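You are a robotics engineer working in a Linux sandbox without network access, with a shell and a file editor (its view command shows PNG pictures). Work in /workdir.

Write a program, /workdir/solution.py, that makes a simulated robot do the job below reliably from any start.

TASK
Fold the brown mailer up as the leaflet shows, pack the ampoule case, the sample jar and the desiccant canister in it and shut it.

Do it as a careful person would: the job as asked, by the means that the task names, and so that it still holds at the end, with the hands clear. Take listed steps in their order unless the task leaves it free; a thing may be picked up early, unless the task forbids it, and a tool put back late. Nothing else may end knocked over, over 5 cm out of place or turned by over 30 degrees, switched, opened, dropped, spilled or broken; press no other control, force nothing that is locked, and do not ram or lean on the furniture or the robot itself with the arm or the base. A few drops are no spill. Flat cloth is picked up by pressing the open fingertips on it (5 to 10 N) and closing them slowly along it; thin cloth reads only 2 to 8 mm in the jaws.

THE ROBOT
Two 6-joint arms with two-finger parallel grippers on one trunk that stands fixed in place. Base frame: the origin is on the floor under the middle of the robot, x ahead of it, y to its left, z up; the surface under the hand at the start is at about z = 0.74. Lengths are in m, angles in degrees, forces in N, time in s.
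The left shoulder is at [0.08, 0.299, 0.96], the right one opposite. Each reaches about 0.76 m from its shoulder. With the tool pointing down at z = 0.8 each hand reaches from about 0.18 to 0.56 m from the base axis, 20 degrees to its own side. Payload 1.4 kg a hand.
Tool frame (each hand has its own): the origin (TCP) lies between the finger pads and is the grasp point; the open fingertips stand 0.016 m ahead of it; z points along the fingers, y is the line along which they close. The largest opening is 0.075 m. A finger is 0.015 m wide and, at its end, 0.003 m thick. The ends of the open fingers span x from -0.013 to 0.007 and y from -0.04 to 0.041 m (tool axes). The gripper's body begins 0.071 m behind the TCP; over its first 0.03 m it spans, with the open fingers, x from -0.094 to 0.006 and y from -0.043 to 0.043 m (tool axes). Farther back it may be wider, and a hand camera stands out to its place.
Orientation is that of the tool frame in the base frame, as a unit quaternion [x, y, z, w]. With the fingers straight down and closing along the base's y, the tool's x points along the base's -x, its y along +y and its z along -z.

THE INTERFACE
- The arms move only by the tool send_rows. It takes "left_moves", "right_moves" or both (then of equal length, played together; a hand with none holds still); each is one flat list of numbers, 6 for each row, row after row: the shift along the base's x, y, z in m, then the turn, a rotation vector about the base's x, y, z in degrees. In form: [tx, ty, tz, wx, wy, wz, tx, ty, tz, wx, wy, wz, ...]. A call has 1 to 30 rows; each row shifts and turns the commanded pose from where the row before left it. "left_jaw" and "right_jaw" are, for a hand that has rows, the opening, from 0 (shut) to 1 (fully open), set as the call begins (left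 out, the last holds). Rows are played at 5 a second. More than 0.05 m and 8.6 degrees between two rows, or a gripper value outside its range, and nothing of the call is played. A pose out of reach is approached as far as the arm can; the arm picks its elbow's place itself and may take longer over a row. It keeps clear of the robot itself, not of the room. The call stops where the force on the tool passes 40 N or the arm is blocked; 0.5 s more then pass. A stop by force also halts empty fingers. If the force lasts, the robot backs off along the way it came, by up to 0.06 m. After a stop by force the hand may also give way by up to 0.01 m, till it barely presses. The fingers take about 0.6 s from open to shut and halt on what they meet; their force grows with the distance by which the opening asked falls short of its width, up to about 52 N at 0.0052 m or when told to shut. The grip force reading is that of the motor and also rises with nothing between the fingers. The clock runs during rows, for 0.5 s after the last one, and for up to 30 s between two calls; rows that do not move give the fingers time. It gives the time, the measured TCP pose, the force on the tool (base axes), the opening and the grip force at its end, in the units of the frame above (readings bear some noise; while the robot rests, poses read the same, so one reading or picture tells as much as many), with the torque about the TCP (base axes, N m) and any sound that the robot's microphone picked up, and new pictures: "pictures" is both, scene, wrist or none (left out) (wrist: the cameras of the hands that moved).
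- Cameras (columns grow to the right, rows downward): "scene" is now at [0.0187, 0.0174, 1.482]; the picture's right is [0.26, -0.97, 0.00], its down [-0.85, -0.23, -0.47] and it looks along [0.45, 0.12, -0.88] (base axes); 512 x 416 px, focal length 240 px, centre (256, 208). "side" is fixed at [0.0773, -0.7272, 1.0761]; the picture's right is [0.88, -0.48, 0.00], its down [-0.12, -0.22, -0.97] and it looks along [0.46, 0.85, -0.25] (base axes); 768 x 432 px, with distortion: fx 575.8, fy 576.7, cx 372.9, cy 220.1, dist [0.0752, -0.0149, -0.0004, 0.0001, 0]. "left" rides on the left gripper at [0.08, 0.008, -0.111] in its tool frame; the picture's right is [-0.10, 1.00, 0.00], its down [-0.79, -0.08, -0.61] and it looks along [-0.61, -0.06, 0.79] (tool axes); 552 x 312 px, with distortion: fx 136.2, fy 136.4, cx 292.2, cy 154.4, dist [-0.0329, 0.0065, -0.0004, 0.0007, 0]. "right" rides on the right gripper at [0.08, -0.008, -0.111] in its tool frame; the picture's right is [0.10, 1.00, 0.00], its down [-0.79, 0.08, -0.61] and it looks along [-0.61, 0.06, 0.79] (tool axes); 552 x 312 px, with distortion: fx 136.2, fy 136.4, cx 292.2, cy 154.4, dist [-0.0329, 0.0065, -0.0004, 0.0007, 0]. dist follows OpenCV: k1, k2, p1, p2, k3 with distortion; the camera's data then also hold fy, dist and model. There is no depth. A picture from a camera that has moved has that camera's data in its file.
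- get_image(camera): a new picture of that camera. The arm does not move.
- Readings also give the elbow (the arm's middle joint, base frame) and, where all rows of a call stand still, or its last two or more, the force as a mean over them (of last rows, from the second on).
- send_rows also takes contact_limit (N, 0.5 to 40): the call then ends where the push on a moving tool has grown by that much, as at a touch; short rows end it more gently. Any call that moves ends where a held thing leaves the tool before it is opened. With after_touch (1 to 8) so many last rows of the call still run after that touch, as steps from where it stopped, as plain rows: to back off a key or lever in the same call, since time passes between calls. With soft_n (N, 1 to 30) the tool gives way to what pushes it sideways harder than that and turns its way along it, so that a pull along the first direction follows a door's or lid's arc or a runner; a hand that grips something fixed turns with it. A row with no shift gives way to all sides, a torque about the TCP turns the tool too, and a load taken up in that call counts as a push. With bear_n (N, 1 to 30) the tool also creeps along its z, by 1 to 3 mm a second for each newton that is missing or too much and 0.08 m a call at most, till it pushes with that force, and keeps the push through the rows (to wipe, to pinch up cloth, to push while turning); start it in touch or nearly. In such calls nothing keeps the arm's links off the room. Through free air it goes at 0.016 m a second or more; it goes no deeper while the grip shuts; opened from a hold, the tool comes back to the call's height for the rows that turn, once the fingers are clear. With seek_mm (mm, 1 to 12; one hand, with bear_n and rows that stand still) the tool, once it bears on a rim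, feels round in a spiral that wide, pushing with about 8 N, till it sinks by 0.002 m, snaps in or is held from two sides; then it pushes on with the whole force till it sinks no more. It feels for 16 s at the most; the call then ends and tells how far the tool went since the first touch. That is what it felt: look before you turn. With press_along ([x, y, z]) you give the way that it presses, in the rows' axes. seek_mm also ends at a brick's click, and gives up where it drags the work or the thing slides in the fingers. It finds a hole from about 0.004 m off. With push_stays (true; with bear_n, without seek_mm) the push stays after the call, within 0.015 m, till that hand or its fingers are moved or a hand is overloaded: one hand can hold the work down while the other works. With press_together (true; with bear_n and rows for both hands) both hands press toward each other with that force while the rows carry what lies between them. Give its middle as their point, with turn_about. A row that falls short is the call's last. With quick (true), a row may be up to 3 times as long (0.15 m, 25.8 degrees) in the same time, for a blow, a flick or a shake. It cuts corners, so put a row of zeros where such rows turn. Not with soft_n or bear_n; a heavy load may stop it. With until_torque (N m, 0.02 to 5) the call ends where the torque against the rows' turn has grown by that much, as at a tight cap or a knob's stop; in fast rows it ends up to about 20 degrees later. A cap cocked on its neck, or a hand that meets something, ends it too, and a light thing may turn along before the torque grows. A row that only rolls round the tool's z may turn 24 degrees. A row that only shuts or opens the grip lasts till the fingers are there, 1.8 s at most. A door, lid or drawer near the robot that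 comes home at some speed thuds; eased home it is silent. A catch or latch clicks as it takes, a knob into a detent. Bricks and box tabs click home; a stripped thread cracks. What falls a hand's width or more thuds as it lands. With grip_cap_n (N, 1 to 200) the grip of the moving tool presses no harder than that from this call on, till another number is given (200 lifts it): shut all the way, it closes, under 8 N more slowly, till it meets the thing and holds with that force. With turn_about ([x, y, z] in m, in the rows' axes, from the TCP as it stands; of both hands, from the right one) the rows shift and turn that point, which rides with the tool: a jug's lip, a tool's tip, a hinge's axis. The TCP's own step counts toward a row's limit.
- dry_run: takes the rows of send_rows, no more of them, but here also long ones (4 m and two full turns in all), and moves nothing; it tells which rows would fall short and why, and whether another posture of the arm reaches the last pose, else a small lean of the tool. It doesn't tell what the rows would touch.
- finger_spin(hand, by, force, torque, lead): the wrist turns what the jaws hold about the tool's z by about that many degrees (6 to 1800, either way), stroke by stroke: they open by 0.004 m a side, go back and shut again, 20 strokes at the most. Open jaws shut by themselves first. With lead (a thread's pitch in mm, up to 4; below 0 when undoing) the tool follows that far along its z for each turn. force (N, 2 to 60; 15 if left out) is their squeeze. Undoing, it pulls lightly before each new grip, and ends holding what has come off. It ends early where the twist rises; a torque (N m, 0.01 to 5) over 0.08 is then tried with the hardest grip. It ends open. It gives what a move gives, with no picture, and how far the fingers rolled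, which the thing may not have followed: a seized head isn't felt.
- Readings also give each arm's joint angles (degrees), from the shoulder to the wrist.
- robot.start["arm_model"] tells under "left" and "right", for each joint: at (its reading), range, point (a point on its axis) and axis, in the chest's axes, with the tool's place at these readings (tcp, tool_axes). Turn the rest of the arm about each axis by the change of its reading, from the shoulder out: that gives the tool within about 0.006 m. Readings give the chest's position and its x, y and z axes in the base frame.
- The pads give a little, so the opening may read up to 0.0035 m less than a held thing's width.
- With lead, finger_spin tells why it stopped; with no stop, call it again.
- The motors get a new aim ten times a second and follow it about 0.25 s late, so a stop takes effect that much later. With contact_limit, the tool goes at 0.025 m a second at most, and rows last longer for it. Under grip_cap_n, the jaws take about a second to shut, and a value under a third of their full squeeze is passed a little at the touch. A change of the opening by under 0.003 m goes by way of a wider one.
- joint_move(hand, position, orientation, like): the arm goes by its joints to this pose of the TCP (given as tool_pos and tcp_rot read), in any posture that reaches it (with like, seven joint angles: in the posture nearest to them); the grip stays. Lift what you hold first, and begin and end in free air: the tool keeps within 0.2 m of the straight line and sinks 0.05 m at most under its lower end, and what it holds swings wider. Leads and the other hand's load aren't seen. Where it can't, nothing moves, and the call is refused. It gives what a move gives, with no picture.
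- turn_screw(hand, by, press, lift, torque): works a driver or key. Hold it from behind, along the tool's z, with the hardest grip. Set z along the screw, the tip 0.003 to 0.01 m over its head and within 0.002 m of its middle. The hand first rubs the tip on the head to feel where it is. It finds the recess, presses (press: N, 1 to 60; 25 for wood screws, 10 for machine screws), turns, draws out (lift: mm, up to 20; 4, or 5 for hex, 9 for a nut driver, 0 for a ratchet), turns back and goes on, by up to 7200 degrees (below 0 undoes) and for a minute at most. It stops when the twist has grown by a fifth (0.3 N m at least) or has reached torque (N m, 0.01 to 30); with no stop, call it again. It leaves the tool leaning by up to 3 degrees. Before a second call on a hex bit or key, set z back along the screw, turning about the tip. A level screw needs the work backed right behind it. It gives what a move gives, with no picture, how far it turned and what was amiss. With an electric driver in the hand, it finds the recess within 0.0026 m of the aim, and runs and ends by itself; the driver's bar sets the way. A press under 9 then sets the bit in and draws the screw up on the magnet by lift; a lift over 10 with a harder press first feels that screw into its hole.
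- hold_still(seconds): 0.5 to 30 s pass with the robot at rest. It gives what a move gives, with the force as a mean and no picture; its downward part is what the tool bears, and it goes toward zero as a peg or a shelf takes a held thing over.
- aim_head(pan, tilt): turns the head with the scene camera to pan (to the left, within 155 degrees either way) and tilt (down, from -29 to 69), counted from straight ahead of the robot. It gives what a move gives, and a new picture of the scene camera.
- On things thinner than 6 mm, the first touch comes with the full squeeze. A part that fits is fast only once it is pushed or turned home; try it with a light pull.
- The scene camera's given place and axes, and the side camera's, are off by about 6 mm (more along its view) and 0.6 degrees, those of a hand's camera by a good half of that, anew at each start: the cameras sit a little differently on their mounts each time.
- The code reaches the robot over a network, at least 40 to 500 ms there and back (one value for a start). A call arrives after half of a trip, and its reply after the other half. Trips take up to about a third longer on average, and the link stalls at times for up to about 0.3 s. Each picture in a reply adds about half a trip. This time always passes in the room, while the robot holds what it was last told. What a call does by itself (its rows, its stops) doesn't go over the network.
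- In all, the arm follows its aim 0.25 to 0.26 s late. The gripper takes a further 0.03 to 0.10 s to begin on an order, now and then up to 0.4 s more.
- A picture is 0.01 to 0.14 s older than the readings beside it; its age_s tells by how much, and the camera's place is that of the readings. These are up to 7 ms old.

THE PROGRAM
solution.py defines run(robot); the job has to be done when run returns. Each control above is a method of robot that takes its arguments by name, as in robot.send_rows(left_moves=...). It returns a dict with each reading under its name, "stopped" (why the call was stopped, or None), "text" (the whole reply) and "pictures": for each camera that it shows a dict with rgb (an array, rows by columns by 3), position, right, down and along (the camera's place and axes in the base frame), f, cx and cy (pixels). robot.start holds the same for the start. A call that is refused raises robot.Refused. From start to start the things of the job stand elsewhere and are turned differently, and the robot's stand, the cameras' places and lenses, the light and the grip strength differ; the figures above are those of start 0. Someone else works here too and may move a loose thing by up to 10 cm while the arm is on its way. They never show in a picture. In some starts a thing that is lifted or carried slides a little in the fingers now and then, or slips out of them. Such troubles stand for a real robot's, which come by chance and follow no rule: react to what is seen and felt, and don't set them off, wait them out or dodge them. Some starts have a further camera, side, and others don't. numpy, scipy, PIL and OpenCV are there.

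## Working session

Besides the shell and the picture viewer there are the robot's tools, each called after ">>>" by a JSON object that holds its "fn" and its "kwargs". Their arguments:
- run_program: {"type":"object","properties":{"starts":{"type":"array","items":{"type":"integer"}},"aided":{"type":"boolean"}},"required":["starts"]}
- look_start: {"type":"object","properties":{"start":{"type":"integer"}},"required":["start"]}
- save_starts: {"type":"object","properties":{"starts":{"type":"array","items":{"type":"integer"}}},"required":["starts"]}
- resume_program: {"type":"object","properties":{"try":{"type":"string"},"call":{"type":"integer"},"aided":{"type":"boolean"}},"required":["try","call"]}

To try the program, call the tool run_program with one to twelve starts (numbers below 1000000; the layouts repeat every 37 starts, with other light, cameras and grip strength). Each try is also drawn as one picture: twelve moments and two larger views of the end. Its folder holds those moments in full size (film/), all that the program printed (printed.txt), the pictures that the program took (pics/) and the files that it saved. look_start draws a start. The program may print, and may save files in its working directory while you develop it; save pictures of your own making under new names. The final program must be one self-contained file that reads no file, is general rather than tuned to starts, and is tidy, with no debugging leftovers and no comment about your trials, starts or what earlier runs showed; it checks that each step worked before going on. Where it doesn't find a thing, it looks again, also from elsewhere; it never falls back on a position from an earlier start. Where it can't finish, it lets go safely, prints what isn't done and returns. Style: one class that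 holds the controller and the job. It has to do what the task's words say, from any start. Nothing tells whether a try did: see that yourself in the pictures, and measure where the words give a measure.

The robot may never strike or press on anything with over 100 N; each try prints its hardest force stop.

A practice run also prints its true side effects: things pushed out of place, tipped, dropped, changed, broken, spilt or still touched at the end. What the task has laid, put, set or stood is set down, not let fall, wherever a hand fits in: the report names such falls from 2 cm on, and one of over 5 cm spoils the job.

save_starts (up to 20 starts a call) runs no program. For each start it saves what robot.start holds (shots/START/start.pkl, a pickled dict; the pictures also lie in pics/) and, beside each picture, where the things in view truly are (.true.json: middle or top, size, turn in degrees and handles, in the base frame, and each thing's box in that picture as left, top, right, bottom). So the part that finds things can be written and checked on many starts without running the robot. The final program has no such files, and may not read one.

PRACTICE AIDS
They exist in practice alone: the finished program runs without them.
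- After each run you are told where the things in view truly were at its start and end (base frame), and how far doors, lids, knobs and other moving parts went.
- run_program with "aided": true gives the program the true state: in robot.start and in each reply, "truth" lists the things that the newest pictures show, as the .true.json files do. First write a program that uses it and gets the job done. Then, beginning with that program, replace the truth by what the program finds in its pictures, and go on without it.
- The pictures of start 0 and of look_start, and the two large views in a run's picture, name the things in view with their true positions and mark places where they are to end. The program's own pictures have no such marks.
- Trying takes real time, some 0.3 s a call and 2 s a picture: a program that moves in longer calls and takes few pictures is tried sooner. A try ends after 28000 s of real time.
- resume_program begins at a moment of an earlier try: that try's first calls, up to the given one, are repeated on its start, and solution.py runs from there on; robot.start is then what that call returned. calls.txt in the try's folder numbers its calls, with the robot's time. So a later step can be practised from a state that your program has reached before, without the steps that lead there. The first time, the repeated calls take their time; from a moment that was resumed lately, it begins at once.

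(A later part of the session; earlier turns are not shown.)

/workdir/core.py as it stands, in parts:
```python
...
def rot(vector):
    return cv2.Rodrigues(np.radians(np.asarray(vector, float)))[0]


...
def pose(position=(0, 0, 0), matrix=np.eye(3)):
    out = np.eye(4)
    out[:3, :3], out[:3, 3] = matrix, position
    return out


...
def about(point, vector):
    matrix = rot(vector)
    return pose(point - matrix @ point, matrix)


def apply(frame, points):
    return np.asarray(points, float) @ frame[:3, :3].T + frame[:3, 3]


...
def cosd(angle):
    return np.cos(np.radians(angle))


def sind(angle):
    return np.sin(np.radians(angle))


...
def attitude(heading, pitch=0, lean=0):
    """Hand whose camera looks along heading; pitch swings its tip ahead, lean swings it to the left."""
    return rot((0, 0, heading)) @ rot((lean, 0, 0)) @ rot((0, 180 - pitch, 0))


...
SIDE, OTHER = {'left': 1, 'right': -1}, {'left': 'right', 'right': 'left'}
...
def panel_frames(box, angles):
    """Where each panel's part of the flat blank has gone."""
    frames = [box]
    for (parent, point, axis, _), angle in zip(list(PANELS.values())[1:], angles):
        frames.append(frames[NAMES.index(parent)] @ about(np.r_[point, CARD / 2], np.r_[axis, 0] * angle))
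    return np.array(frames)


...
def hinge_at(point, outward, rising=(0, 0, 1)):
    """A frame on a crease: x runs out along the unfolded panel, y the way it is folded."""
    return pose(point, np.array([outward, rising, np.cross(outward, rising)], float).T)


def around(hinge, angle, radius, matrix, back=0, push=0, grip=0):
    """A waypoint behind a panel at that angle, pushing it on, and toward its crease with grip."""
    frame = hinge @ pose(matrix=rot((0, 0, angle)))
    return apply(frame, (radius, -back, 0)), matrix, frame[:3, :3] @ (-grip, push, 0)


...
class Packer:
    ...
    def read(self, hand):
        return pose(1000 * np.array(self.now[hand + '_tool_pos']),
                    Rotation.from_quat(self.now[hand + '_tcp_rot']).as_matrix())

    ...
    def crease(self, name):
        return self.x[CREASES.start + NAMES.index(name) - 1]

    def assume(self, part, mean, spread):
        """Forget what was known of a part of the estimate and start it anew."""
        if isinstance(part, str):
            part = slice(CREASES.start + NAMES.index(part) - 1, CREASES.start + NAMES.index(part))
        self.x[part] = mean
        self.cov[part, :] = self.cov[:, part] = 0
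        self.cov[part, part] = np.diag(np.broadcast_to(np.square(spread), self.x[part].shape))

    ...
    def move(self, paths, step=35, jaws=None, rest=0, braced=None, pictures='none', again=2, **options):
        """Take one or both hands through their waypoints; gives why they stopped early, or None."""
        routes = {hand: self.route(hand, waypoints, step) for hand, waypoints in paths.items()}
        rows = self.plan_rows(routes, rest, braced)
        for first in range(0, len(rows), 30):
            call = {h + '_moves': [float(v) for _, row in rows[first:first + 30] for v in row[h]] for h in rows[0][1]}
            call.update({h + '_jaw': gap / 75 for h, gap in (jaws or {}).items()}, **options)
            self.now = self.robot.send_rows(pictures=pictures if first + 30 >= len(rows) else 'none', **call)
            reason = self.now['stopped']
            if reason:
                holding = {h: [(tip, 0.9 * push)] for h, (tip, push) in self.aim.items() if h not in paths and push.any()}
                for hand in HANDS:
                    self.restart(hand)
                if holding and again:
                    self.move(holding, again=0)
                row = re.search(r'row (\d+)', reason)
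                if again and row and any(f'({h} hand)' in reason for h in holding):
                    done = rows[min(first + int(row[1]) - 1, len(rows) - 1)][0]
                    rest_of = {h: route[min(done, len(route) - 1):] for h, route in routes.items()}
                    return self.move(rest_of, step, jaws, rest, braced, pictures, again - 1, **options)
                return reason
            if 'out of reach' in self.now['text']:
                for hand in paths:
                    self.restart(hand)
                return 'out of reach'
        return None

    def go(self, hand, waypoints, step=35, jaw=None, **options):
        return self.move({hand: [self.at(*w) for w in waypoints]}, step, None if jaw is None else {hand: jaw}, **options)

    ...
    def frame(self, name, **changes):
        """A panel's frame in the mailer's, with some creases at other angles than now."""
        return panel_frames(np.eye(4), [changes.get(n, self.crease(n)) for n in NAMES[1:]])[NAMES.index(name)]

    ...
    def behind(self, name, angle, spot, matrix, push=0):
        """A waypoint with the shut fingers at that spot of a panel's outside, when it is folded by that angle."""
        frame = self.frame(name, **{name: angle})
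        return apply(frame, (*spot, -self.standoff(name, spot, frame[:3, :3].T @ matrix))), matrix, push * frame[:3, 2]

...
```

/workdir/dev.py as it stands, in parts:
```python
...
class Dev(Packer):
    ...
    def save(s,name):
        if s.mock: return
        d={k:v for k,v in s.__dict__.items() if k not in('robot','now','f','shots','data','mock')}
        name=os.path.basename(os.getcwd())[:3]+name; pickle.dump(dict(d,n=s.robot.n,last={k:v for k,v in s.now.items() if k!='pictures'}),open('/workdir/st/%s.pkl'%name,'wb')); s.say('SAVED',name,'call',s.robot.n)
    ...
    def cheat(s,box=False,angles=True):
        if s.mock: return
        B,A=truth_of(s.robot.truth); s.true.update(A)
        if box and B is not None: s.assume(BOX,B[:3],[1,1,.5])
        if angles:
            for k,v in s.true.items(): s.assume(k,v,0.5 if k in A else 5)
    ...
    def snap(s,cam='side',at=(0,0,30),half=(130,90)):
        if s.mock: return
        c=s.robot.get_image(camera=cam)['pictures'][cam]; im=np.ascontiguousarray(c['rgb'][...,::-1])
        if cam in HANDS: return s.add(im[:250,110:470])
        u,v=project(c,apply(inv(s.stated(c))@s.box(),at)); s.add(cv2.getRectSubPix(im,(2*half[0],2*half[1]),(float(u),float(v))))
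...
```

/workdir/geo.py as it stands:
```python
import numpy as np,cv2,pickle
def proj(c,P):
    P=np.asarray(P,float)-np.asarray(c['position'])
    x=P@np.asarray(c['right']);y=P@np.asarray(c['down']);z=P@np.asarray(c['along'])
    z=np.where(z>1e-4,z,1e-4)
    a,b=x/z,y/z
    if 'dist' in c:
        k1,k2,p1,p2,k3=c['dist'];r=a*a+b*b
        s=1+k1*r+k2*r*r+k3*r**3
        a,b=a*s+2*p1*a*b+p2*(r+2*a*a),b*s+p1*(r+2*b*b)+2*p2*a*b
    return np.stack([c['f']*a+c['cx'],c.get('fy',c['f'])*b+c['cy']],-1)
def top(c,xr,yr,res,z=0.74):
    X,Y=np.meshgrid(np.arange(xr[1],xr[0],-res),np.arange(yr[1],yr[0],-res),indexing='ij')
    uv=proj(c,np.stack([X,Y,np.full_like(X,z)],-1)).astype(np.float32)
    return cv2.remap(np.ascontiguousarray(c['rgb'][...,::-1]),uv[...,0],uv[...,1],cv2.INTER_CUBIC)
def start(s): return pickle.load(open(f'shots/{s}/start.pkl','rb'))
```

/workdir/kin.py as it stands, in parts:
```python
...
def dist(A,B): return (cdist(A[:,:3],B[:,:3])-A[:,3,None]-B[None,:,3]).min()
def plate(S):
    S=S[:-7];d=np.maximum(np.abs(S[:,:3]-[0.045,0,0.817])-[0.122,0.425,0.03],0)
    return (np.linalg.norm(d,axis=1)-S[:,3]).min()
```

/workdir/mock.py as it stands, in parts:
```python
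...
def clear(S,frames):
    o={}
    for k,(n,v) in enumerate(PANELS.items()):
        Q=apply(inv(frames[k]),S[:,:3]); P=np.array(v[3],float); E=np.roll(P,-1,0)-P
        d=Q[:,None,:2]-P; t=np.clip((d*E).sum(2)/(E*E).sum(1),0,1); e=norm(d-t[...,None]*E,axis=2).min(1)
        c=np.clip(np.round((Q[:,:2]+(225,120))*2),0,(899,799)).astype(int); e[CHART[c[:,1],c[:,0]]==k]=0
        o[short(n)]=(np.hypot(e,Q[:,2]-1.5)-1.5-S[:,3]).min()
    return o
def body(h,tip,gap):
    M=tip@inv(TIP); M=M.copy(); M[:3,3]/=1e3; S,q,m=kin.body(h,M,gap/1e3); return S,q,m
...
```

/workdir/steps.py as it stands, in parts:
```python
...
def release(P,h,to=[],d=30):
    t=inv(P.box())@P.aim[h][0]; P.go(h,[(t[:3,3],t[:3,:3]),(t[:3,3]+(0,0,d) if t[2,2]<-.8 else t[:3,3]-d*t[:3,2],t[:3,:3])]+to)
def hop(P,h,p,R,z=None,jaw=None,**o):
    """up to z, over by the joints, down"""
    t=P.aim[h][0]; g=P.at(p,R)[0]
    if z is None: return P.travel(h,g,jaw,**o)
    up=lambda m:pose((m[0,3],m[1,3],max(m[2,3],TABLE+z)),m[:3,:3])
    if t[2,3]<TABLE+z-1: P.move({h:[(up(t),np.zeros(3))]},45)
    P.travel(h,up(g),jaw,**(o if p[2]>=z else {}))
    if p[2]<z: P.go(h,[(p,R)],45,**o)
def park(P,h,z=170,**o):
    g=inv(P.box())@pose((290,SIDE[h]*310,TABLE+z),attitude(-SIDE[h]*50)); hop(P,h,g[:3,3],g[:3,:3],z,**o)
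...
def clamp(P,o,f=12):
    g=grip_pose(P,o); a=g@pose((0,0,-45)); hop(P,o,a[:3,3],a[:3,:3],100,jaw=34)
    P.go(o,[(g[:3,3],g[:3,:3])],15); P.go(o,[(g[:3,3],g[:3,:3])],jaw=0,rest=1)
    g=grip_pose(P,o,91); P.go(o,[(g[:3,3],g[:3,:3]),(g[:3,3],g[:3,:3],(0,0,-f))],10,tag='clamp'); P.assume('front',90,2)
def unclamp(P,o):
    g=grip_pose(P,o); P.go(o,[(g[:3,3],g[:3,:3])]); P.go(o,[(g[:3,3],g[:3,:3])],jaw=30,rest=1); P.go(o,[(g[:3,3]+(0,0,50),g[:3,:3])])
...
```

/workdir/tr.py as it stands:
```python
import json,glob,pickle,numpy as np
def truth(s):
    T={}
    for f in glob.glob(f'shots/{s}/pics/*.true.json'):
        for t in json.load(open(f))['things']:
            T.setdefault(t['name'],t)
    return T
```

View /workdir/start0/pics/000_scene.png

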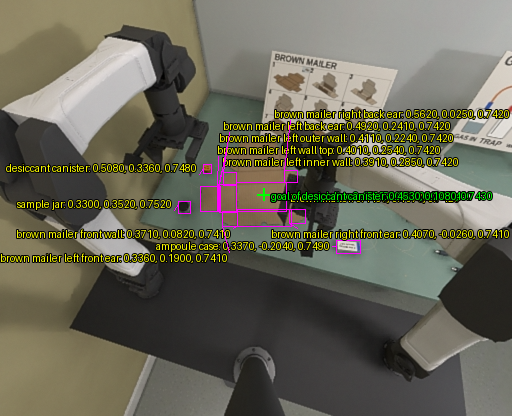

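View /workdir/runs/033_start36/shots.png

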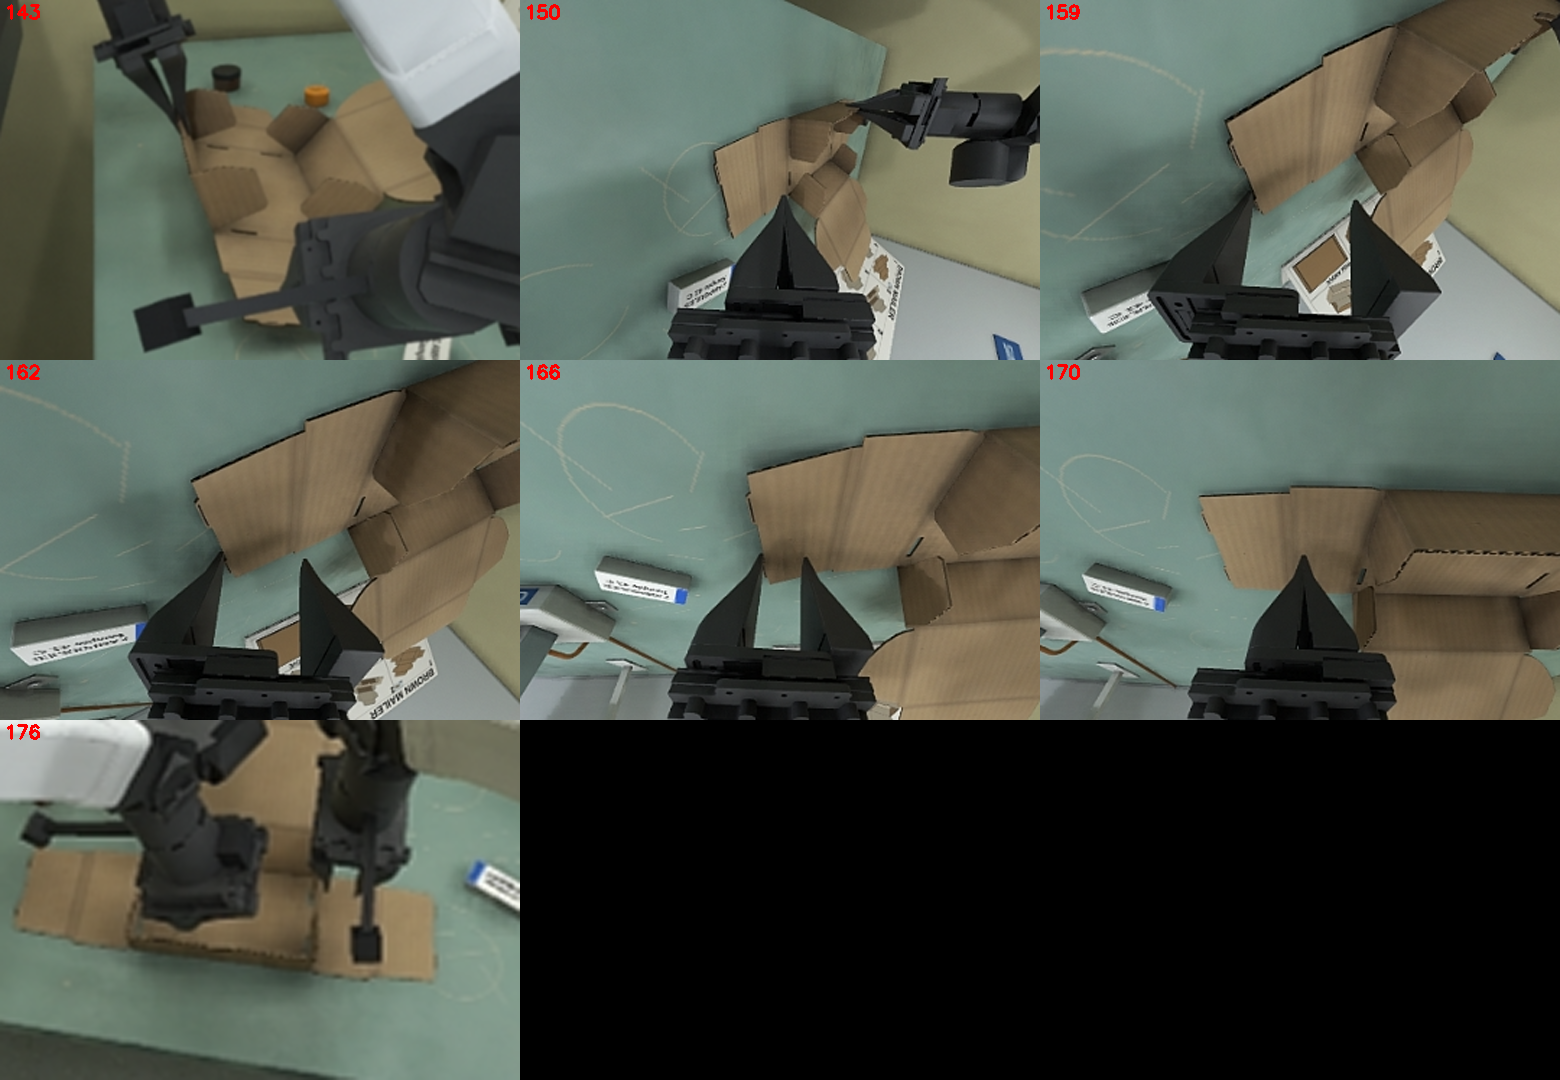

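```bash
cd /workdir
cat >> steps.py <<'E'
def W(m,f=(0,0,0)): return (m[:3,3],m[:3,:3],f)
def tilt(P,h,top=80):
    s=-SIDE[h]; th=P.crease('front')
    G=lambda a:pose(apply(P.frame('front',front=a),(15*s,-86,1.5)),rot((90-a,0,0))@attitude(90+90*s,-22))
    g=G(th); a=pose((0,-8,45))@g; hop(P,h,a[:3,3],a[:3,:3],100,jaw=34)
    P.go(h,[W(g)],15); P.go(h,[W(g)],jaw=0,rest=1,tag='grasp')
    g=G(85); T=lambda a:about(np.array([93.3*s,0,1.5]),(0,s*a,0))@g
    P.go(h,[W(g)]+[W(T(a)) for a in np.linspace(0,top,6)[1:4]],20,tag='tilt')
    P.go(h,[W(T(a)) for a in np.linspace(0,top,6)[4:]],20,tag='tilt'); P.snap(half=(200,140),at=(0,0,100))
    P.now=P.robot.hold_still(seconds=4)
    P.go(h,[W(T(a)) for a in np.linspace(top,0,6)[1:]],20,tag='down')
    P.go(h,[W(g)],jaw=30,rest=1); P.go(h,[W(pose((0,0,60))@g)],tag='off')
def roll_pose(P,h,phi,rho=40,v=0,pitch=15,outer=90):
    s=-SIDE[h]; ch={h+' outer':outer,h+' rim':min(phi*.7,90),h+' inner':phi-min(phi*.7,90)}
    Fi=P.frame(h+' inner',**ch); pi=apply(Fi,(s*(158+rho),v,0))
    lean=min(35,(180-phi)/2); R=attitude(90,pitch,s*lean); y=np.array([-s*cosd(lean),0,sind(lean)])
    gap=min((94.8-s*pi[0])/cosd(lean),75) if phi>70 else 75
    return (pi-y*gap/2,R,3*(Fi[:3,2]+((-s,0,0) if gap<75 else np.zeros(3)))),gap
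def roll(P,h):
    s=-SIDE[h]; o=OTHER[h]; a0=P.crease(h+' outer'); H=hinge_at((93.3*s,0,1.5),(s,0,0)); L=attitude(90,15,28*s)
    p=around(H,a0-14,118,L,4); hop(P,h,p[0]+(15*s,0,50),L,130,jaw=0)
    clamp(P,o)
    P.go(h,[(p[0]+(15*s,0,0),L),p]+[around(H,a,r,L,4,1.3) for a,r in((a0,110),(65,104),(80,104),(90,104))],step=25,tag='up',braced=o)
    w,g=roll_pose(P,h,0); y=w[1][:,1]*np.sign(w[1][2,1])
    for gap in(20,45,75): P.go(h,[(w[0]+y*(75-gap-3)/2,w[1],w[2]/2)],jaw=gap,step=15,braced=o)
    P.go(h,[roll_pose(P,h,a)[0] for a in(20,40,60)],step=15,tag='roll60',braced=o); P.snap(h)
    for phi in(80,100,120,135,150,165,180):
        w,g=roll_pose(P,h,phi); P.go(h,[w],jaw=g,step=10,tag='roll%d'%phi,braced=o)
        if phi in(100,150): P.snap(h)
    P.go(h,[w],jaw=0,rest=3,tag='squeeze'); P.snap(h)
    P.go(h,[w],jaw=25,rest=3,tag='let'); release(P,h,d=60); unclamp(P,o)
def square(P,h):
    s=-SIDE[h]; R=attitude(90,0,45*s); spot=(80*s,95)
    hop(P,h,(175*s,100,60),R,140,jaw=0)
    P.go(h,[((150*s,112,32),R),P.behind('back',45,spot,R)]+[P.behind('back',a,spot,R,f) for a,f in((70,0),(85,2),(95,4),(85,1),(70,0))]+[((100*s,90,32),R),((150*s,112,32),R),((175*s,100,60),R)],25,tag='back in')
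E
cat > exp.py <<'E'
from steps import *
STATE='/workdir/st/031b1.pkl'
def main(P):
    P.card=False
    park(P,'left'); tilt(P,'right'); P.cheat(box=True)
    if P.mock: P.assume('right outer',42,1)
    P.save('t1'); P.card=True
    roll(P,'right'); P.snap('scene',half=(80,55)); P.save('b2')
E
python mock.py 36 | head -40
```

```text
[('r', array([ 15., -75., 100.]))] arms=36
[('r', array([ 15., -75.,  76.]))] arms=41
[('r', array([ 15., -67.,  31.]))] arms=39
tilt arms=38
off arms=44 rreach=13 rlim=15
[('r', array([ 15., -57., 130.]))] arms=34 rreach=5 rlim=7
[('r', array([214.,  -0., 130.]))] rreach=12 rlim=12
[('l', array([-50., -68.,  32.]))] l:front=-2
clamp l:front=-1
up r:Rinn=-2
[('r', array([127.,   0.,  84.]))] r:Rinn=-1
roll60 r:Rinn=4
roll120 r:Rfe=4
roll135 r:Rfe=3
roll150 r:Rfe=3
roll165 r:Rfe=3
roll180 arms=44 r:Rfe=2
squeeze arms=44 r:Rfe=-3
let arms=44
[('r', array([90., -0., 80.]))] arms=43
[('l', array([-50., -54.,  36.]))] arms=45 l:front=-3
[('l', array([-50., -54.,  36.]))] arms=45
[('l', array([-50., -54.,  86.]))] arms=43
time 60
```

```bash
cd /workdir; python - <<'E'
s=open('steps.py').read()
s=s.replace("""    p=around(H,a0-14,118,L,4); hop(P,h,p[0]+(15*s,0,50),L,130,jaw=0)
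    clamp(P,o)
""","""    p=around(H,a0-14,118,L,4); hop(P,h,p[0]+(15*s,0,30),L,110,jaw=0)
""").replace("hop(P,h,(175*s,100,60),R,140,jaw=0)","hop(P,h,(175*s,100,60),R,100,jaw=0)")
open('steps.py','w').write(s)
E
cat > exp.py <<'E'
from steps import *
STATE='/workdir/st/031b1.pkl'
def main(P):
    P.card=False
    park(P,'left'); tilt(P,'right'); P.cheat(box=True)
    if P.mock: P.assume('right outer',42,1)
    P.save('t1'); P.card=True
    hop(P,'right',(190,0,120),attitude(90,15,28),100,jaw=0)
    clamp(P,'left'); square(P,'right')
    roll(P,'right'); P.snap('scene',half=(80,55)); P.save('b2')
E
python mock.py 36 | head -40
```

```text
[('r', array([ 15., -75., 100.]))] arms=36
[('r', array([ 15., -75.,  76.]))] arms=41
[('r', array([ 15., -67.,  31.]))] arms=39
tilt arms=38
off arms=44 rreach=13 rlim=15
[('r', array([ 15., -57., 100.]))] arms=42 rreach=12 rlim=13
[('r', array([190.,   0., 120.]))] rreach=19 rlim=18
[('l', array([-50., -68.,  32.]))] l:front=-2
clamp l:front=-1
back in r:Rwin=-11 r:back=-2 r:lid=3 r:Rbe=-3
up r:Rinn=-2
[('r', array([127.,   0.,  84.]))] r:Rinn=-1
roll60 r:Rinn=4
roll120 r:Rfe=4
roll135 r:Rfe=3
roll150 r:Rfe=3
roll165 r:Rfe=3
roll180 arms=44 r:Rfe=2
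squeeze arms=44 r:Rfe=-3
let arms=44
[('r', array([90., -0., 80.]))] arms=43
[('l', array([-50., -54.,  36.]))] arms=45 l:front=-3
[('l', array([-50., -54.,  36.]))] arms=45
[('l', array([-50., -54.,  86.]))] arms=43
time 70
```

```bash
cd /workdir; sed -i "s/clamp(P,'left'); square(P,'right')/clamp(P,'left')/" exp.py; python mock.py 36 | tail -1
```

```text
time 61
```

>>> {"fn": "resume_program", "kwargs": {"try": "031_start36", "call": 134, "aided": true}}

```text
start 36: the program ran to its end; ended at 332 s after 45 calls; force stops 0; side effects: sample box right side is still touched; sample box right inner is still touched; picture: runs/034_start36/film.png
truly, at the start (base frame, m): brown mailer middle [0.416, 0.098, 0.741], turned -179.0 degrees; ampoule case middle [0.468, -0.249, 0.749], turned -117.0 degrees; brown mailer inside top [0.416, 0.094, 0.743], turned -179.0 degrees; sample jar middle [0.409, 0.336, 0.752], turned 157.0 degrees; desiccant canister middle [0.53, 0.244, 0.748], turned 15.0 degrees; brown mailer right lid wing middle [0.314, -0.068, 0.741], turned to 0.0 degrees (shut 90.0, open 0.0); brown mailer lid middle [0.417, -0.067, 0.741], turned to -0.0 degrees (shut 90.0, open 0.0); brown mailer tuck flap middle [0.418, -0.144, 0.741], turned to -0.0 degrees (shut 90.0, open 0.0); brown mailer right back ear middle [0.303, 0.015, 0.741], turned to 0.0 degrees (shut 90.0, open 0.0); brown mailer back wall middle [0.416, 0.015, 0.741], turned to -0.0 degrees (shut 90.0, open 0.0); brown mailer right front ear middle [0.301, 0.178, 0.741], turned to -0.0 degrees (shut 90.0, open 0.0); brown mailer right outer wall middle [0.293, 0.097, 0.741], turned to -0.0 degrees (shut 90.0, open 0.0); brown mailer right wall top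 middle [0.261, 0.096, 0.741], turned to -0.0 degrees (shut 90.0, open 0.0); brown mailer right inner wall middle [0.229, 0.096, 0.741], turned to -0.0 degrees (shut 90.0, open 0.0); brown mailer left lid wing middle [0.52, -0.066, 0.741], turned to 0.0 degrees (shut 90.0, open 0.0); brown mailer front wall middle [0.415, 0.18, 0.741], turned to 0.0 degrees (shut 90.0, open 0.0)
truly, at the end (base frame, m): brown mailer middle [0.406, 0.002, 0.748], turned -90.0 degrees; ampoule case middle [0.468, -0.244, 0.749], turned -116.0 degrees; brown mailer inside top [0.41, 0.002, 0.75], turned -90.0 degrees; sample jar middle [0.409, 0.336, 0.752], turned 157.0 degrees; desiccant canister middle [0.509, 0.263, 0.748], turned -14.0 degrees; brown mailer right wall top middle [0.405, -0.088, 0.815], turned to 39.0 degrees (shut 90.0, open 0.0); brown mailer right inner wall middle [0.405, -0.065, 0.799], turned to 91.7 degrees (shut 90.0, open 0.0); brown mailer right outer wall middle [0.405, -0.091, 0.784], turned to 86.8 degrees (shut 90.0, open 0.0); brown mailer right front ear middle [0.369, -0.085, 0.786], turned to 90.2 degrees (shut 90.0, open 0.0); brown mailer right back ear middle [0.444, -0.086, 0.787], turned to 88.4 degrees (shut 90.0, open 0.0); brown mailer left front ear middle [0.369, 0.093, 0.774], turned to 91.6 degrees (shut 90.0, open 0.0); brown mailer front wall middle [0.346, 0.004, 0.776], turned to 78.4 degrees (shut 90.0, open 0.0); brown mailer left back ear middle [0.444, 0.089, 0.775], turned to 101.1 degrees (shut 90.0, open 0.0); brown mailer back wall middle [0.467, 0.004, 0.776], turned to 74.8 degrees (shut 90.0, open 0.0); brown mailer right lid wing middle [0.511, -0.095, 0.85], turned to 0.0 degrees (shut 90.0, open 0.0); brown mailer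 left outer wall middle [0.406, 0.124, 0.742], turned to 4.0 degrees (shut 90.0, open 0.0)
truly, parts that move: brown mailer right lid wing turns from 90 (shut) to 0 (open) degrees: 0 at the start, 0 to 0 on the way, 0 at the end; brown mailer lid turns from 90 (shut) to 0 (open) degrees: -0 at the start, -28.4 to -0 on the way, -28.4 at the end; brown mailer tuck flap turns from 90 (shut) to 0 (open) degrees: -0 at the start, -0 to -0 on the way, -0 at the end; brown mailer right back ear turns from 90 (shut) to 0 (open) degrees: 0 at the start, 0 to 103.3 on the way, 88.4 at the end; brown mailer back wall turns from 90 (shut) to 0 (open) degrees: -0 at the start, -0 to 75.1 on the way, 74.8 at the end; brown mailer right front ear turns from 90 (shut) to 0 (open) degrees: -0 at the start, -0 to 91.4 on the way, 90.2 at the end; brown mailer right outer wall turns from 90 (shut) to 0 (open) degrees: -0 at the start, -0 to 90.5 on the way, 86.8 at the end; brown mailer right wall top turns from 90 (shut) to 0 (open) degrees: -0 at the start, -0 to 69.2 on the way, 39 at the end
```

```bash
cd /workdir; cat v/last.txt
```

```text
140 grasp R 22,-69,28 e 7,-1,-2 F 1,-1,0 g2.0 back=61 front=63 Lbe=101 Lfe=92 Rfe=91 M=399,17,-90/0 
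141 tilt R 70,-60,76 e 6,-3,-5 F 2,-3,7 g2.0 back=62 front=82 Rbe=94 Rout=46 Rrim=2 M=397,-16,-89/48 
142 tilt R 111,-52,87 e 0,5,3 F 5,-6,3 g2.0 back=74 lid=-28 Rinn=4 Rout=72 Rrim=5 M=405,-58,-63/81 
145 down R 21,-57,32 e 6,0,-2 F 1,-3,2 g2.0 front=83 Rinn=1 Rout=38 Rrim=1 M=403,17,-89/0 
147 off R 22,-57,88 e 7,-1,-6 F 0,-3,4 g30.0 front=78 M=404,17,-89/0 
SAVED 034t1 call 147
154 clamp L -46,-50,31 e 4,4,-5 F -4,-3,-3 g2.2 back=73 front=89 M=405,17,-89/0 
157 up R 102,-6,100 e 5,-6,-5 F -2,0,2 front=90 Rinn=3 Rout=84 Rrim=4 
161 roll60 R 92,-9,54 e 6,-9,-10 F -3,1,-2 g74.9 Rbe=97 Rinn=13 Rout=90 Rrim=56 
163 roll80 R 72,-8,50 e 0,-8,-6 F -4,1,-2 g55.9 Rbe=103 Rinn=18 Rrim=69 
164 roll100 R 72,-7,39 e 1,-7,-1 F -4,2,-4 g57.9 Rbe=101 Rinn=39 Rrim=63 
166 roll120 R 73,-6,25 e 0,-6,-4 F -2,1,-3 g50.7 Rbe=94 Rinn=73 Rrim=54 
167 roll135 R 77,-6,21 e 0,-6,-4 F -1,1,-2 g41.2 Rbe=91 Rinn=92 Rout=89 Rrim=48 
168 roll150 R 80,-5,21 e 0,-5,-1 F -1,1,-3 g31.4 Rbe=89 Rinn=105 Rrim=44 
170 roll165 R 83,-6,19 e -1,-6,-1 F 0,1,-2 g22.3 Rinn=115 Rout=90 Rrim=45 
171 roll180 R 88,-5,19 e -2,-5,-1 F 0,2,-1 g13.1 back=74 Rbe=90 Rfe=90 Rinn=121 Rrim=51 
172 squeeze R 91,-5,18 e 1,-5,-1 F -1,2,-2 g8.3 Rinn=124 Rrim=55 
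174 let R 83,-3,20 e -7,-3,1 F 1,2,-1 g27.2 back=75 Rbe=89 Rinn=114 Rrim=41 
176 None L -35,-50,33 e 15,4,-3 F 0,0,0 g2.2 front=89 Lout=4 Rbe=88 Rinn=92 Rout=87 Rrim=39 M=405,2,-90/4 stopped in row 1 (right hand): the held thing left the tool; the commanded pose is now the measured one
SAVED 034b2 call 179
```

View /workdir/v/last.png

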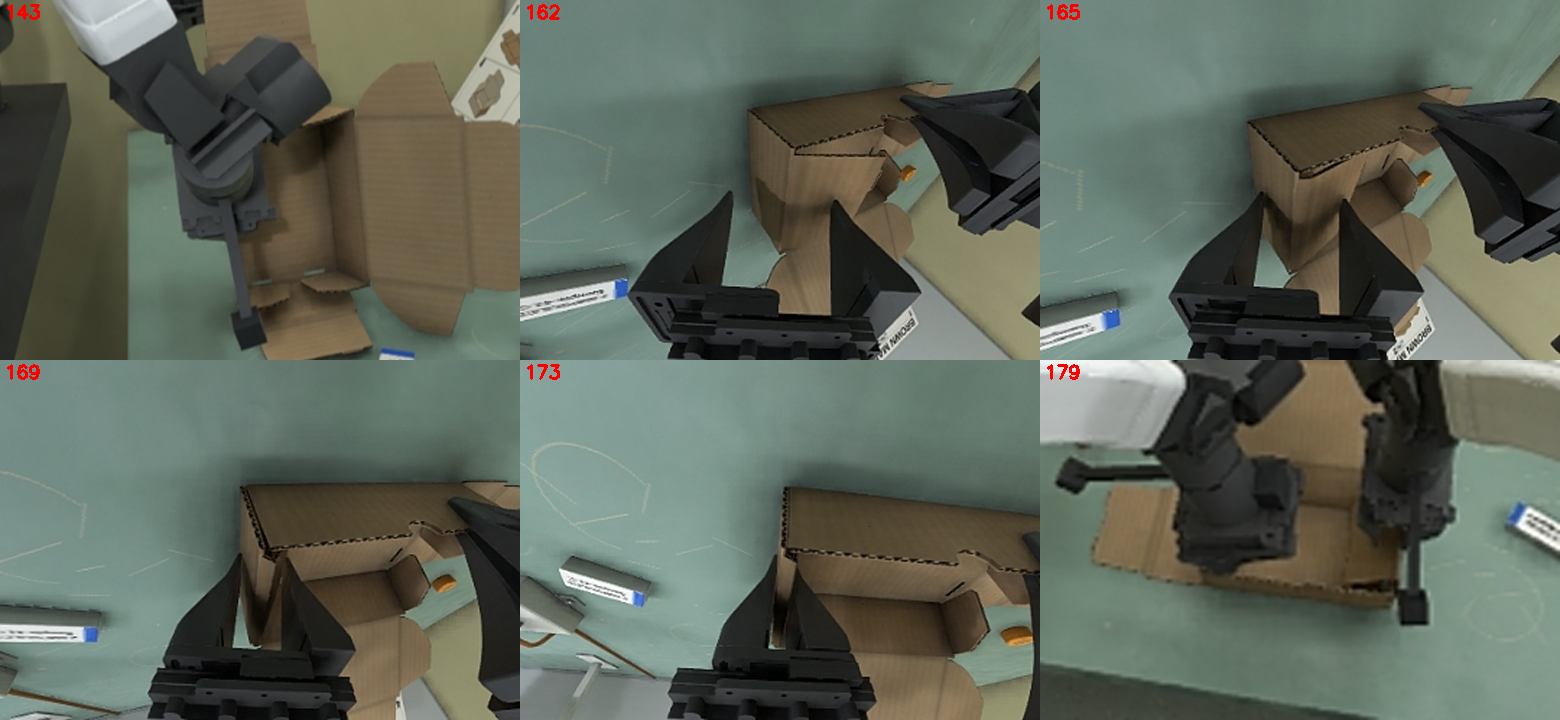

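```bash
cd /workdir
python - <<'E'
s=open('core.py').read()
s=s.replace("if again and row and any(f'({h} hand)' in reason for h in holding):","if again and row and ('left the tool' in reason or any(f'({h} hand)' in reason for h in holding)):")
open('core.py','w').write(s)
s=open('steps.py').read()
s=s[:s.rindex('def square')]
s=s.replace("""    P.go(h,[w],jaw=0,rest=3,tag='squeeze'); P.snap(h)
    P.go(h,[w],jaw=25,rest=3,tag='let'); release(P,h,d=60); unclamp(P,o)
""","""    P.go(h,[w],jaw=0,rest=3,tag='squeeze'); P.snap(h); return w
""")
s+='''def square(P,h):
    s=-SIDE[h]; name=h+' back ear'; th=P.crease('back')
    G=lambda a:pose(apply(P.frame(name,**{'back':a,name:91}),(120*s,86,1.5)),rot((a-90,0,0))@attitude(90,28))
    g=G(th); a=g@pose((0,0,-45)); hop(P,h,a[:3,3],a[:3,:3],100,jaw=36)
    P.go(h,[W(g)],15); P.go(h,[W(g)],jaw=0,rest=1,tag='ear')
    P.go(h,[W(G(a),(0,-1,-f)) for a,f in((85,2),(94,5))],15,tag='square',rest=3,braced=OTHER[h]); g=G(90)
    P.go(h,[W(g)],15); P.go(h,[W(g)],jaw=24,rest=1); P.go(h,[W(g@pose((0,0,-50)))],tag='off'); P.assume('back',85,2)
'''
open('steps.py','w').write(s)
E
cat > exp.py <<'E'
from steps import *
STATE='/workdir/st/034t1.pkl'
def main(P):
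    P.card=True; h='right'
    hop(P,h,(150,0,120),attitude(90,15,10),100,jaw=36)
    clamp(P,'left'); square(P,h); P.go(h,[((110,0,90),attitude(90,15,10))]); P.save('q1')
    w=roll(P,h); P.save('q2')
    if P.mock: [P.assume('right '+n,90,1) for n in('outer','rim','inner')]
    P.go(h,[w],jaw=14,rest=3,tag='ease');P.go(h,[w],jaw=30,rest=3,tag='let'); P.snap(h)
E
python mock.py 36 | head -40
```

```text
[('r', array([ 15., -59., 100.]))] arms=42 rreach=12 rlim=13
[('r', array([150.,  -0., 120.]))] rreach=18 rlim=18
[('l', array([-50., -61.,  35.]))] l:front=-2
clamp l:front=-1
ear r:Rbe=-3
square arms=34 r:Rbe=-3
[('r', array([89., 24., 34.]))] arms=35 r:Rbe=-3
[('r', array([89., 24., 34.]))] arms=37
off arms=38
up r:Rinn=-3
roll80 r:Rfe=4
roll100 r:Rfe=4
roll120 r:Rfe=2
roll135 r:Rfe=2
roll150 r:Rfe=2
roll165 r:Rfe=1
roll180 r:Rfe=1 r:Rbe=1
squeeze r:Rfe=-2 r:Rbe=-4
ease r:Rbe=3 r:Rout=1 r:Rrim=2 r:Rinn=3
time 50
```

>>> {"fn": "resume_program", "kwargs": {"try": "034_start36", "call": 147, "aided": true}}

```text
start 36: the program ran to its end; ended at 344 s after 43 calls; force stops 0; side effects: sample box front is still touched; sample box right inner is still touched; picture: runs/035_start36/film.png
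truly, at the start (base frame, m): brown mailer middle [0.416, 0.098, 0.741], turned -179.0 degrees; ampoule case middle [0.468, -0.249, 0.749], turned -117.0 degrees; brown mailer inside top [0.416, 0.094, 0.743], turned -179.0 degrees; sample jar middle [0.409, 0.336, 0.752], turned 157.0 degrees; desiccant canister middle [0.53, 0.244, 0.748], turned 15.0 degrees; brown mailer right lid wing middle [0.314, -0.068, 0.741], turned to 0.0 degrees (shut 90.0, open 0.0); brown mailer lid middle [0.417, -0.067, 0.741], turned to -0.0 degrees (shut 90.0, open 0.0); brown mailer tuck flap middle [0.418, -0.144, 0.741], turned to -0.0 degrees (shut 90.0, open 0.0); brown mailer right back ear middle [0.303, 0.015, 0.741], turned to 0.0 degrees (shut 90.0, open 0.0); brown mailer back wall middle [0.416, 0.015, 0.741], turned to -0.0 degrees (shut 90.0, open 0.0); brown mailer right front ear middle [0.301, 0.178, 0.741], turned to -0.0 degrees (shut 90.0, open 0.0); brown mailer right outer wall middle [0.293, 0.097, 0.741], turned to -0.0 degrees (shut 90.0, open 0.0); brown mailer right wall top middle [0.261, 0.096, 0.741], turned to -0.0 degrees (shut 90.0, open 0.0); brown mailer right inner wall middle [0.229, 0.096, 0.741], turned to -0.0 degrees (shut 90.0, open 0.0); brown mailer left lid wing middle [0.52, -0.066, 0.741], turned to 0.0 degrees (shut 90.0, open 0.0); brown mailer front wall middle [0.415, 0.18, 0.741], turned to 0.0 degrees (shut 90.0, open 0.0)
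truly, at the end (base frame, m): brown mailer middle [0.404, 0.016, 0.741], turned -89.0 degrees; ampoule case middle [0.468, -0.244, 0.749], turned -116.0 degrees; brown mailer inside top [0.408, 0.016, 0.743], turned -89.0 degrees; sample jar middle [0.409, 0.336, 0.752], turned 157.0 degrees; desiccant canister middle [0.509, 0.263, 0.748], turned -14.0 degrees; brown mailer right outer wall middle [0.406, -0.078, 0.771], turned to 89.6 degrees (shut 90.0, open 0.0); brown mailer right inner wall middle [0.406, -0.064, 0.777], turned to 113.1 degrees (shut 90.0, open 0.0); brown mailer right front ear middle [0.376, -0.075, 0.769], turned to 90.1 degrees (shut 90.0, open 0.0); brown mailer right wall top middle [0.406, -0.075, 0.802], turned to 50.3 degrees (shut 90.0, open 0.0); brown mailer right back ear middle [0.442, -0.074, 0.773], turned to 89.4 degrees (shut 90.0, open 0.0); brown mailer left front ear middle [0.373, 0.105, 0.769], turned to 91.5 degrees (shut 90.0, open 0.0); brown mailer front wall middle [0.351, 0.015, 0.77], turned to 90.3 degrees (shut 90.0, open 0.0); brown mailer left back ear middle [0.439, 0.102, 0.773], turned to 101.2 degrees (shut 90.0, open 0.0); brown mailer left outer wall middle [0.402, 0.138, 0.742], turned to 0.7 degrees (shut 90.0, open 0.0); brown mailer back wall middle [0.464, 0.017, 0.77], turned to 80.0 degrees (shut 90.0, open 0.0); brown mailer left wall top middle [0.402, 0.171, 0.742], turned to -0.0 degrees (shut 90.0, open 0.0)
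truly, parts that move: brown mailer right lid wing turns from 90 (shut) to 0 (open) degrees: 0 at the start, 0 to 0 on the way, 0 at the end; brown mailer lid turns from 90 (shut) to 0 (open) degrees: -0 at the start, -28.4 to -0 on the way, -28.4 at the end; brown mailer tuck flap turns from 90 (shut) to 0 (open) degrees: -0 at the start, -1.3 to -0 on the way, -1.3 at the end; brown mailer right back ear turns from 90 (shut) to 0 (open) degrees: 0 at the start, 0 to 100.1 on the way, 89.4 at the end; brown mailer back wall turns from 90 (shut) to 0 (open) degrees: -0 at the start, -0 to 92.6 on the way, 80 at the end; brown mailer right front ear turns from 90 (shut) to 0 (open) degrees: -0 at the start, -0 to 91.4 on the way, 90.1 at the end; brown mailer right outer wall turns from 90 (shut) to 0 (open) degrees: -0 at the start, -0 to 90.5 on the way, 89.6 at the end; brown mailer right wall top turns from 90 (shut) to 0 (open) degrees: -0 at the start, -0 to 70.5 on the way, 50.3 at the end
```

```bash
cd /workdir; cat v/last.txt
```

```text
154 clamp L -48,-51,30 e 2,2,-6 F -4,-3,-3 g2.2 back=73 front=89 M=403,17,-89/0 
158 ear R 93,30,34 e 4,-4,-7 F 0,0,2 g1.9 Rbe=90 M=404,16,-89/0 
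159 square R 89,19,26 e 0,-3,-6 F 1,-2,-3 g1.9 back=93 front=90 Rbe=91 
162 off R 95,-5,69 e 5,-6,-9 F 0,-1,3 g24.1 Lout=1 
SAVED 035q1 call 163
167 up R 99,-5,101 e 2,-5,-5 F -1,0,3 Rinn=4 Rout=86 Rrim=4 
171 roll60 R 92,-7,57 e 7,-7,-8 F -3,1,-2 g74.8 Rbe=94 Rinn=13 Rout=90 Rrim=53 
173 roll80 R 73,-7,51 e 1,-7,-4 F -4,1,-2 g56.0 back=77 Rbe=100 Rinn=14 Rrim=70 
174 roll100 R 74,-7,37 e 3,-7,-3 F -3,1,-3 g58.8 Rbe=99 Rinn=35 Rrim=69 
176 roll120 R 75,-7,28 e 2,-7,-1 F -3,2,-5 g50.0 Rbe=96 Rinn=60 Rrim=64 
177 roll135 R 78,-7,22 e 2,-7,-3 F -2,1,-3 g39.8 Rbe=92 Rinn=81 Rout=89 Rrim=60 
178 roll150 R 82,-6,18 e 1,-6,-4 F 0,0,0 g30.8 Rbe=89 Rinn=96 Rrim=57 
  RESUMED
182 roll165 R 85,-6,18 e 1,-6,-2 F 0,0,0 g20.5 back=78 Rinn=112 Rrim=53 M=405,16,-89/0 
  RESUMED
185 roll180 R 91,-5,18 e 1,-5,-2 F 0,1,0 g10.9 back=79 Rbe=90 Rfe=90 Rinn=122 Rout=90 Rrim=54 
186 squeeze R 93,-5,18 e 3,-5,-2 F 0,1,0 g8.1 back=80 Rinn=123 Rrim=56 
SAVED 035q2 call 187
188 ease R 91,-4,17 e 1,-4,-2 F 0,1,0 g14.3 Rinn=120 Rrim=52 M=404,16,-89/0 
189 let R 91,-3,18 e 1,-3,-2 F 0,0,1 g30.4 Rbe=89 Rinn=113 Rrim=50 
```

```bash
cd /workdir; cat >> steps.py <<'E'
def seat(P,h,f=22):
    s=-SIDE[h]; o=OTHER[h]; R=attitude(90-90*s,35); p=np.array([88.5*s,33,0]); G=attitude(90,38)
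    P.go(h,[((90*s,-3,18),attitude(90,15))],jaw=15,rest=1); P.go(h,[((90*s,-14,18),G)],10); P.go(h,[((90*s,-14,18),G)],jaw=0,rest=2,grip_cap_n=8,tag='regrip')
    unclamp(P,o); hop(P,o,(20*s,25,95),R,95,jaw=0)
    P.go(o,[(p+(-8*s,0,80),R),(p+(0,0,70),R)],15,tag='over'); P.snap(o)
    for k in(5,10,16,f): P.go(o,[(p+(0,0,65),R,(0,0,-k))],15,tag='seat',rest=2)
    P.snap(h); P.go(h,[((90*s,-14,18),G)],jaw=0,rest=3,grip_cap_n=200,tag='hard')
    P.go(o,[(p+(0,0,65),R),(p+(-30*s,0,90),R)],tag='up')
    P.go(h,[((90*s,-14,18),G)],jaw=34,rest=3,tag='let'); P.snap(h)
E
cat > exp.py <<'E'
from steps import *
STATE='/workdir/st/035q2.pkl'
def main(P):
    P.card=True; h='right'
    if P.mock: [P.assume('right '+n,90,1) for n in('outer','rim','inner')]
    seat(P,h)
E
python mock.py 36 | head -40
```

```text
[('r', array([90., -3., 18.]))] arms=44 r:Rbe=3 r:Rout=2 r:Rrim=3 r:Rinn=3
[('r', array([ 90., -14.,  18.]))] arms=33 r:Rout=2 r:Rrim=2 r:Rinn=3 r:front=1
regrip arms=37 r:front=1 r:Rfe=-2 r:Rout=-6 r:Rrim=-5 r:Rinn=-4
[('l', array([-50., -54.,  36.]))] arms=37 l:front=-2
[('l', array([-50., -54.,  36.]))] arms=37
[('l', array([-50., -54.,  86.]))] arms=21 cmd=19
[('l', array([-50., -54.,  95.]))] arms=20 cmd=17
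[('l', array([20., 25., 95.]))] arms=-3 cmd=6
over arms=-4 cmd=-3
seat arms=-7 cmd=-15 l:Rrim=3 l:Rinn=3
seat arms=-7 cmd=-15 l:Rrim=3 l:Rinn=3
seat arms=-7 cmd=-15 l:Rrim=3 l:Rinn=3
seat arms=-7 cmd=-18 l:Rrim=3 l:Rinn=3
hard arms=-7 cmd=-12 r:front=1 r:Rfe=-2 r:Rout=-6 r:Rrim=-5 r:Rinn=-4
up arms=-7 cmd=-16 l:Rrim=3 l:Rinn=3
let arms=9 cmd=18 r:front=1
time 24
```

```bash
cd /workdir; cat > t8.py <<'E'
from mock import *
import itertools
box=pose((410,60,740),rot((0,0,-90)))
ang={n:0 for n in NAMES[1:]}; ang.update({'front':90,'back':80,'lid':-28,'right outer':90,'right rim':90,'right inner':90,'left outer':38})
for h in HANDS: ang[h+' front ear']=ang[h+' back ear']=90
F=panel_frames(box,[ang[n] for n in NAMES[1:]])
def ok(h,t,gap,skip):
    S,q,m=body(h,box@t,gap)
    if m<.012 or (q<LOWEST+4).any() or (q>HIGHEST-4).any() or kin.plate(S)<.012: return None
    S3=S*1e3; far=norm(S3[:,:3]-(box@t)[:3,3],axis=1)>60
    c=clear(S3[far],F)
    if min(c.values())<6 or (S3[far,2]-S3[far,3]).min()<750: return None
    return S
for hs,hp in(('right','left'),('left','right')):
    A=[((v,p,z),ok(hs,pose((90,v,z),attitude(90,p)),10,0)) for v in(-25,-10,10,25) for p in(0,15,30,38) for z in(18,)]
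    B=[((v,hd,p,l),ok(hp,pose((88,v,62),attitude(hd,p,l)),0,0)) for v in(-38,-20,20,38) for hd in range(0,360,30) for p in(-20,0,20,35,50) for l in(-55,-40,-20,0,20,40,55)]
    B=[b for b in B if b[1] is not None]; A=[a for a in A if a[1] is not None]
    r=sorted([(round(kin.dist(a[1],b[1])*1e3),a[0],b[0]) for a in A for b in B],reverse=True)
    print(hs,len(A),len(B)); [print(x) for x in r[:14]]
E
python t8.py
```

```text
right 9 513
(31, (25, 15, 18), (-38, 330, 50, 55))
(29, (25, 15, 18), (-38, 90, 35, -55))
(25, (25, 15, 18), (-38, 150, -20, -40))
(24, (25, 15, 18), (-38, 300, 20, 55))
(23, (25, 15, 18), (-20, 150, 0, -55))
(23, (25, 15, 18), (-38, 60, 50, -40))
(22, (25, 15, 18), (-38, 330, 50, 40))
(22, (25, 15, 18), (-38, 120, 0, -55))
(22, (10, 15, 18), (-38, 150, 0, -55))
(22, (10, 15, 18), (-38, 120, 20, -55))
(21, (10, 15, 18), (-38, 330, 50, 55))
(20, (25, 15, 18), (-20, 150, -20, -55))
(20, (25, 15, 18), (-20, 120, 20, -55))
(20, (25, 15, 18), (-38, 90, 50, -55))
left 9 621
(32, (25, 15, 18), (-38, 30, -20, 55))
(29, (25, 15, 18), (-38, 210, 50, -55))
(28, (25, 15, 18), (-38, 90, 35, 55))
(23, (-10, 30, 18), (38, 60, -20, 55))
(22, (25, 15, 18), (-38, 210, 50, -40))
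(22, (25, 15, 18), (-38, 30, -20, 40))
(21, (25, 15, 18), (-38, 120, 50, 55))
(21, (25, 15, 18), (-38, 120, 50, 40))
(21, (10, 15, 18), (-38, 210, 50, -55))
(21, (10, 15, 18), (-38, 30, -20, 55))
(21, (-10, 0, 18), (-38, 90, 50, 55))
(20, (25, 15, 18), (-20, 30, 0, 55))
(20, (10, 15, 18), (-38, 60, 20, 55))
(20, (10, 15, 18), (-38, 30, 0, 55))
```

```bash
cd /workdir; cat > exp.py <<'E'
from steps import *
STATE='/workdir/st/035q2.pkl'
def main(P):
    P.card=False; h='right'; R=attitude(90,15); p=np.array([90,0,24.])
    P.go(h,[((90,0,18),R)],jaw=16,rest=1); P.go(h,[((90,3,30),R)],tag='raise')
    p=np.array([90,3,30.]); P.go(h,[(p,R)],jaw=0,rest=3,grip_cap_n=12,tag='cap12')
    for f in(10,20,28): P.go(h,[(p,R,(0,0,-f))],rest=1,tag='down%d'%f)
    P.snap(h); P.go(h,[(p-(0,0,8),R)],jaw=16,rest=1); p=np.array([90,3,20.]); P.go(h,[(p,R)],rest=1,tag='again')
    P.go(h,[(p,R)],jaw=0,rest=3,grip_cap_n=25,tag='cap25')
    for l in(10,20,30):
        P.go(h,[(p+(-.3*l,0,0),attitude(90,15,-l),(0,0,-10))],rest=1,tag='lever%d'%l)
    P.snap(h)
    P.go(h,[(p,R,(0,0,-5))],tag='straight'); P.go(h,[(p,R)],jaw=30,rest=3,tag='let'); P.snap(h)
E
python mock.py 36 | head -40
```

```text
lever10 arms=16 cmd=9
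lever20 arms=-5 cmd=-12
lever30 arms=-42 cmd=-35
straight arms=-19 cmd=-19
time 21
```

```bash
cd /workdir; python - <<'E'
s=open('exp.py').read()
s=s.replace("    for l in(10,20,30):","    unclamp(P,'left'); P.go('left',[((-170,-40,120),attitude(30,10))])\n    for l in(10,20,30):")
open('exp.py','w').write(s)
E
python mock.py 36 | head -40
```

```text
lever30 arms=34
time 26
```

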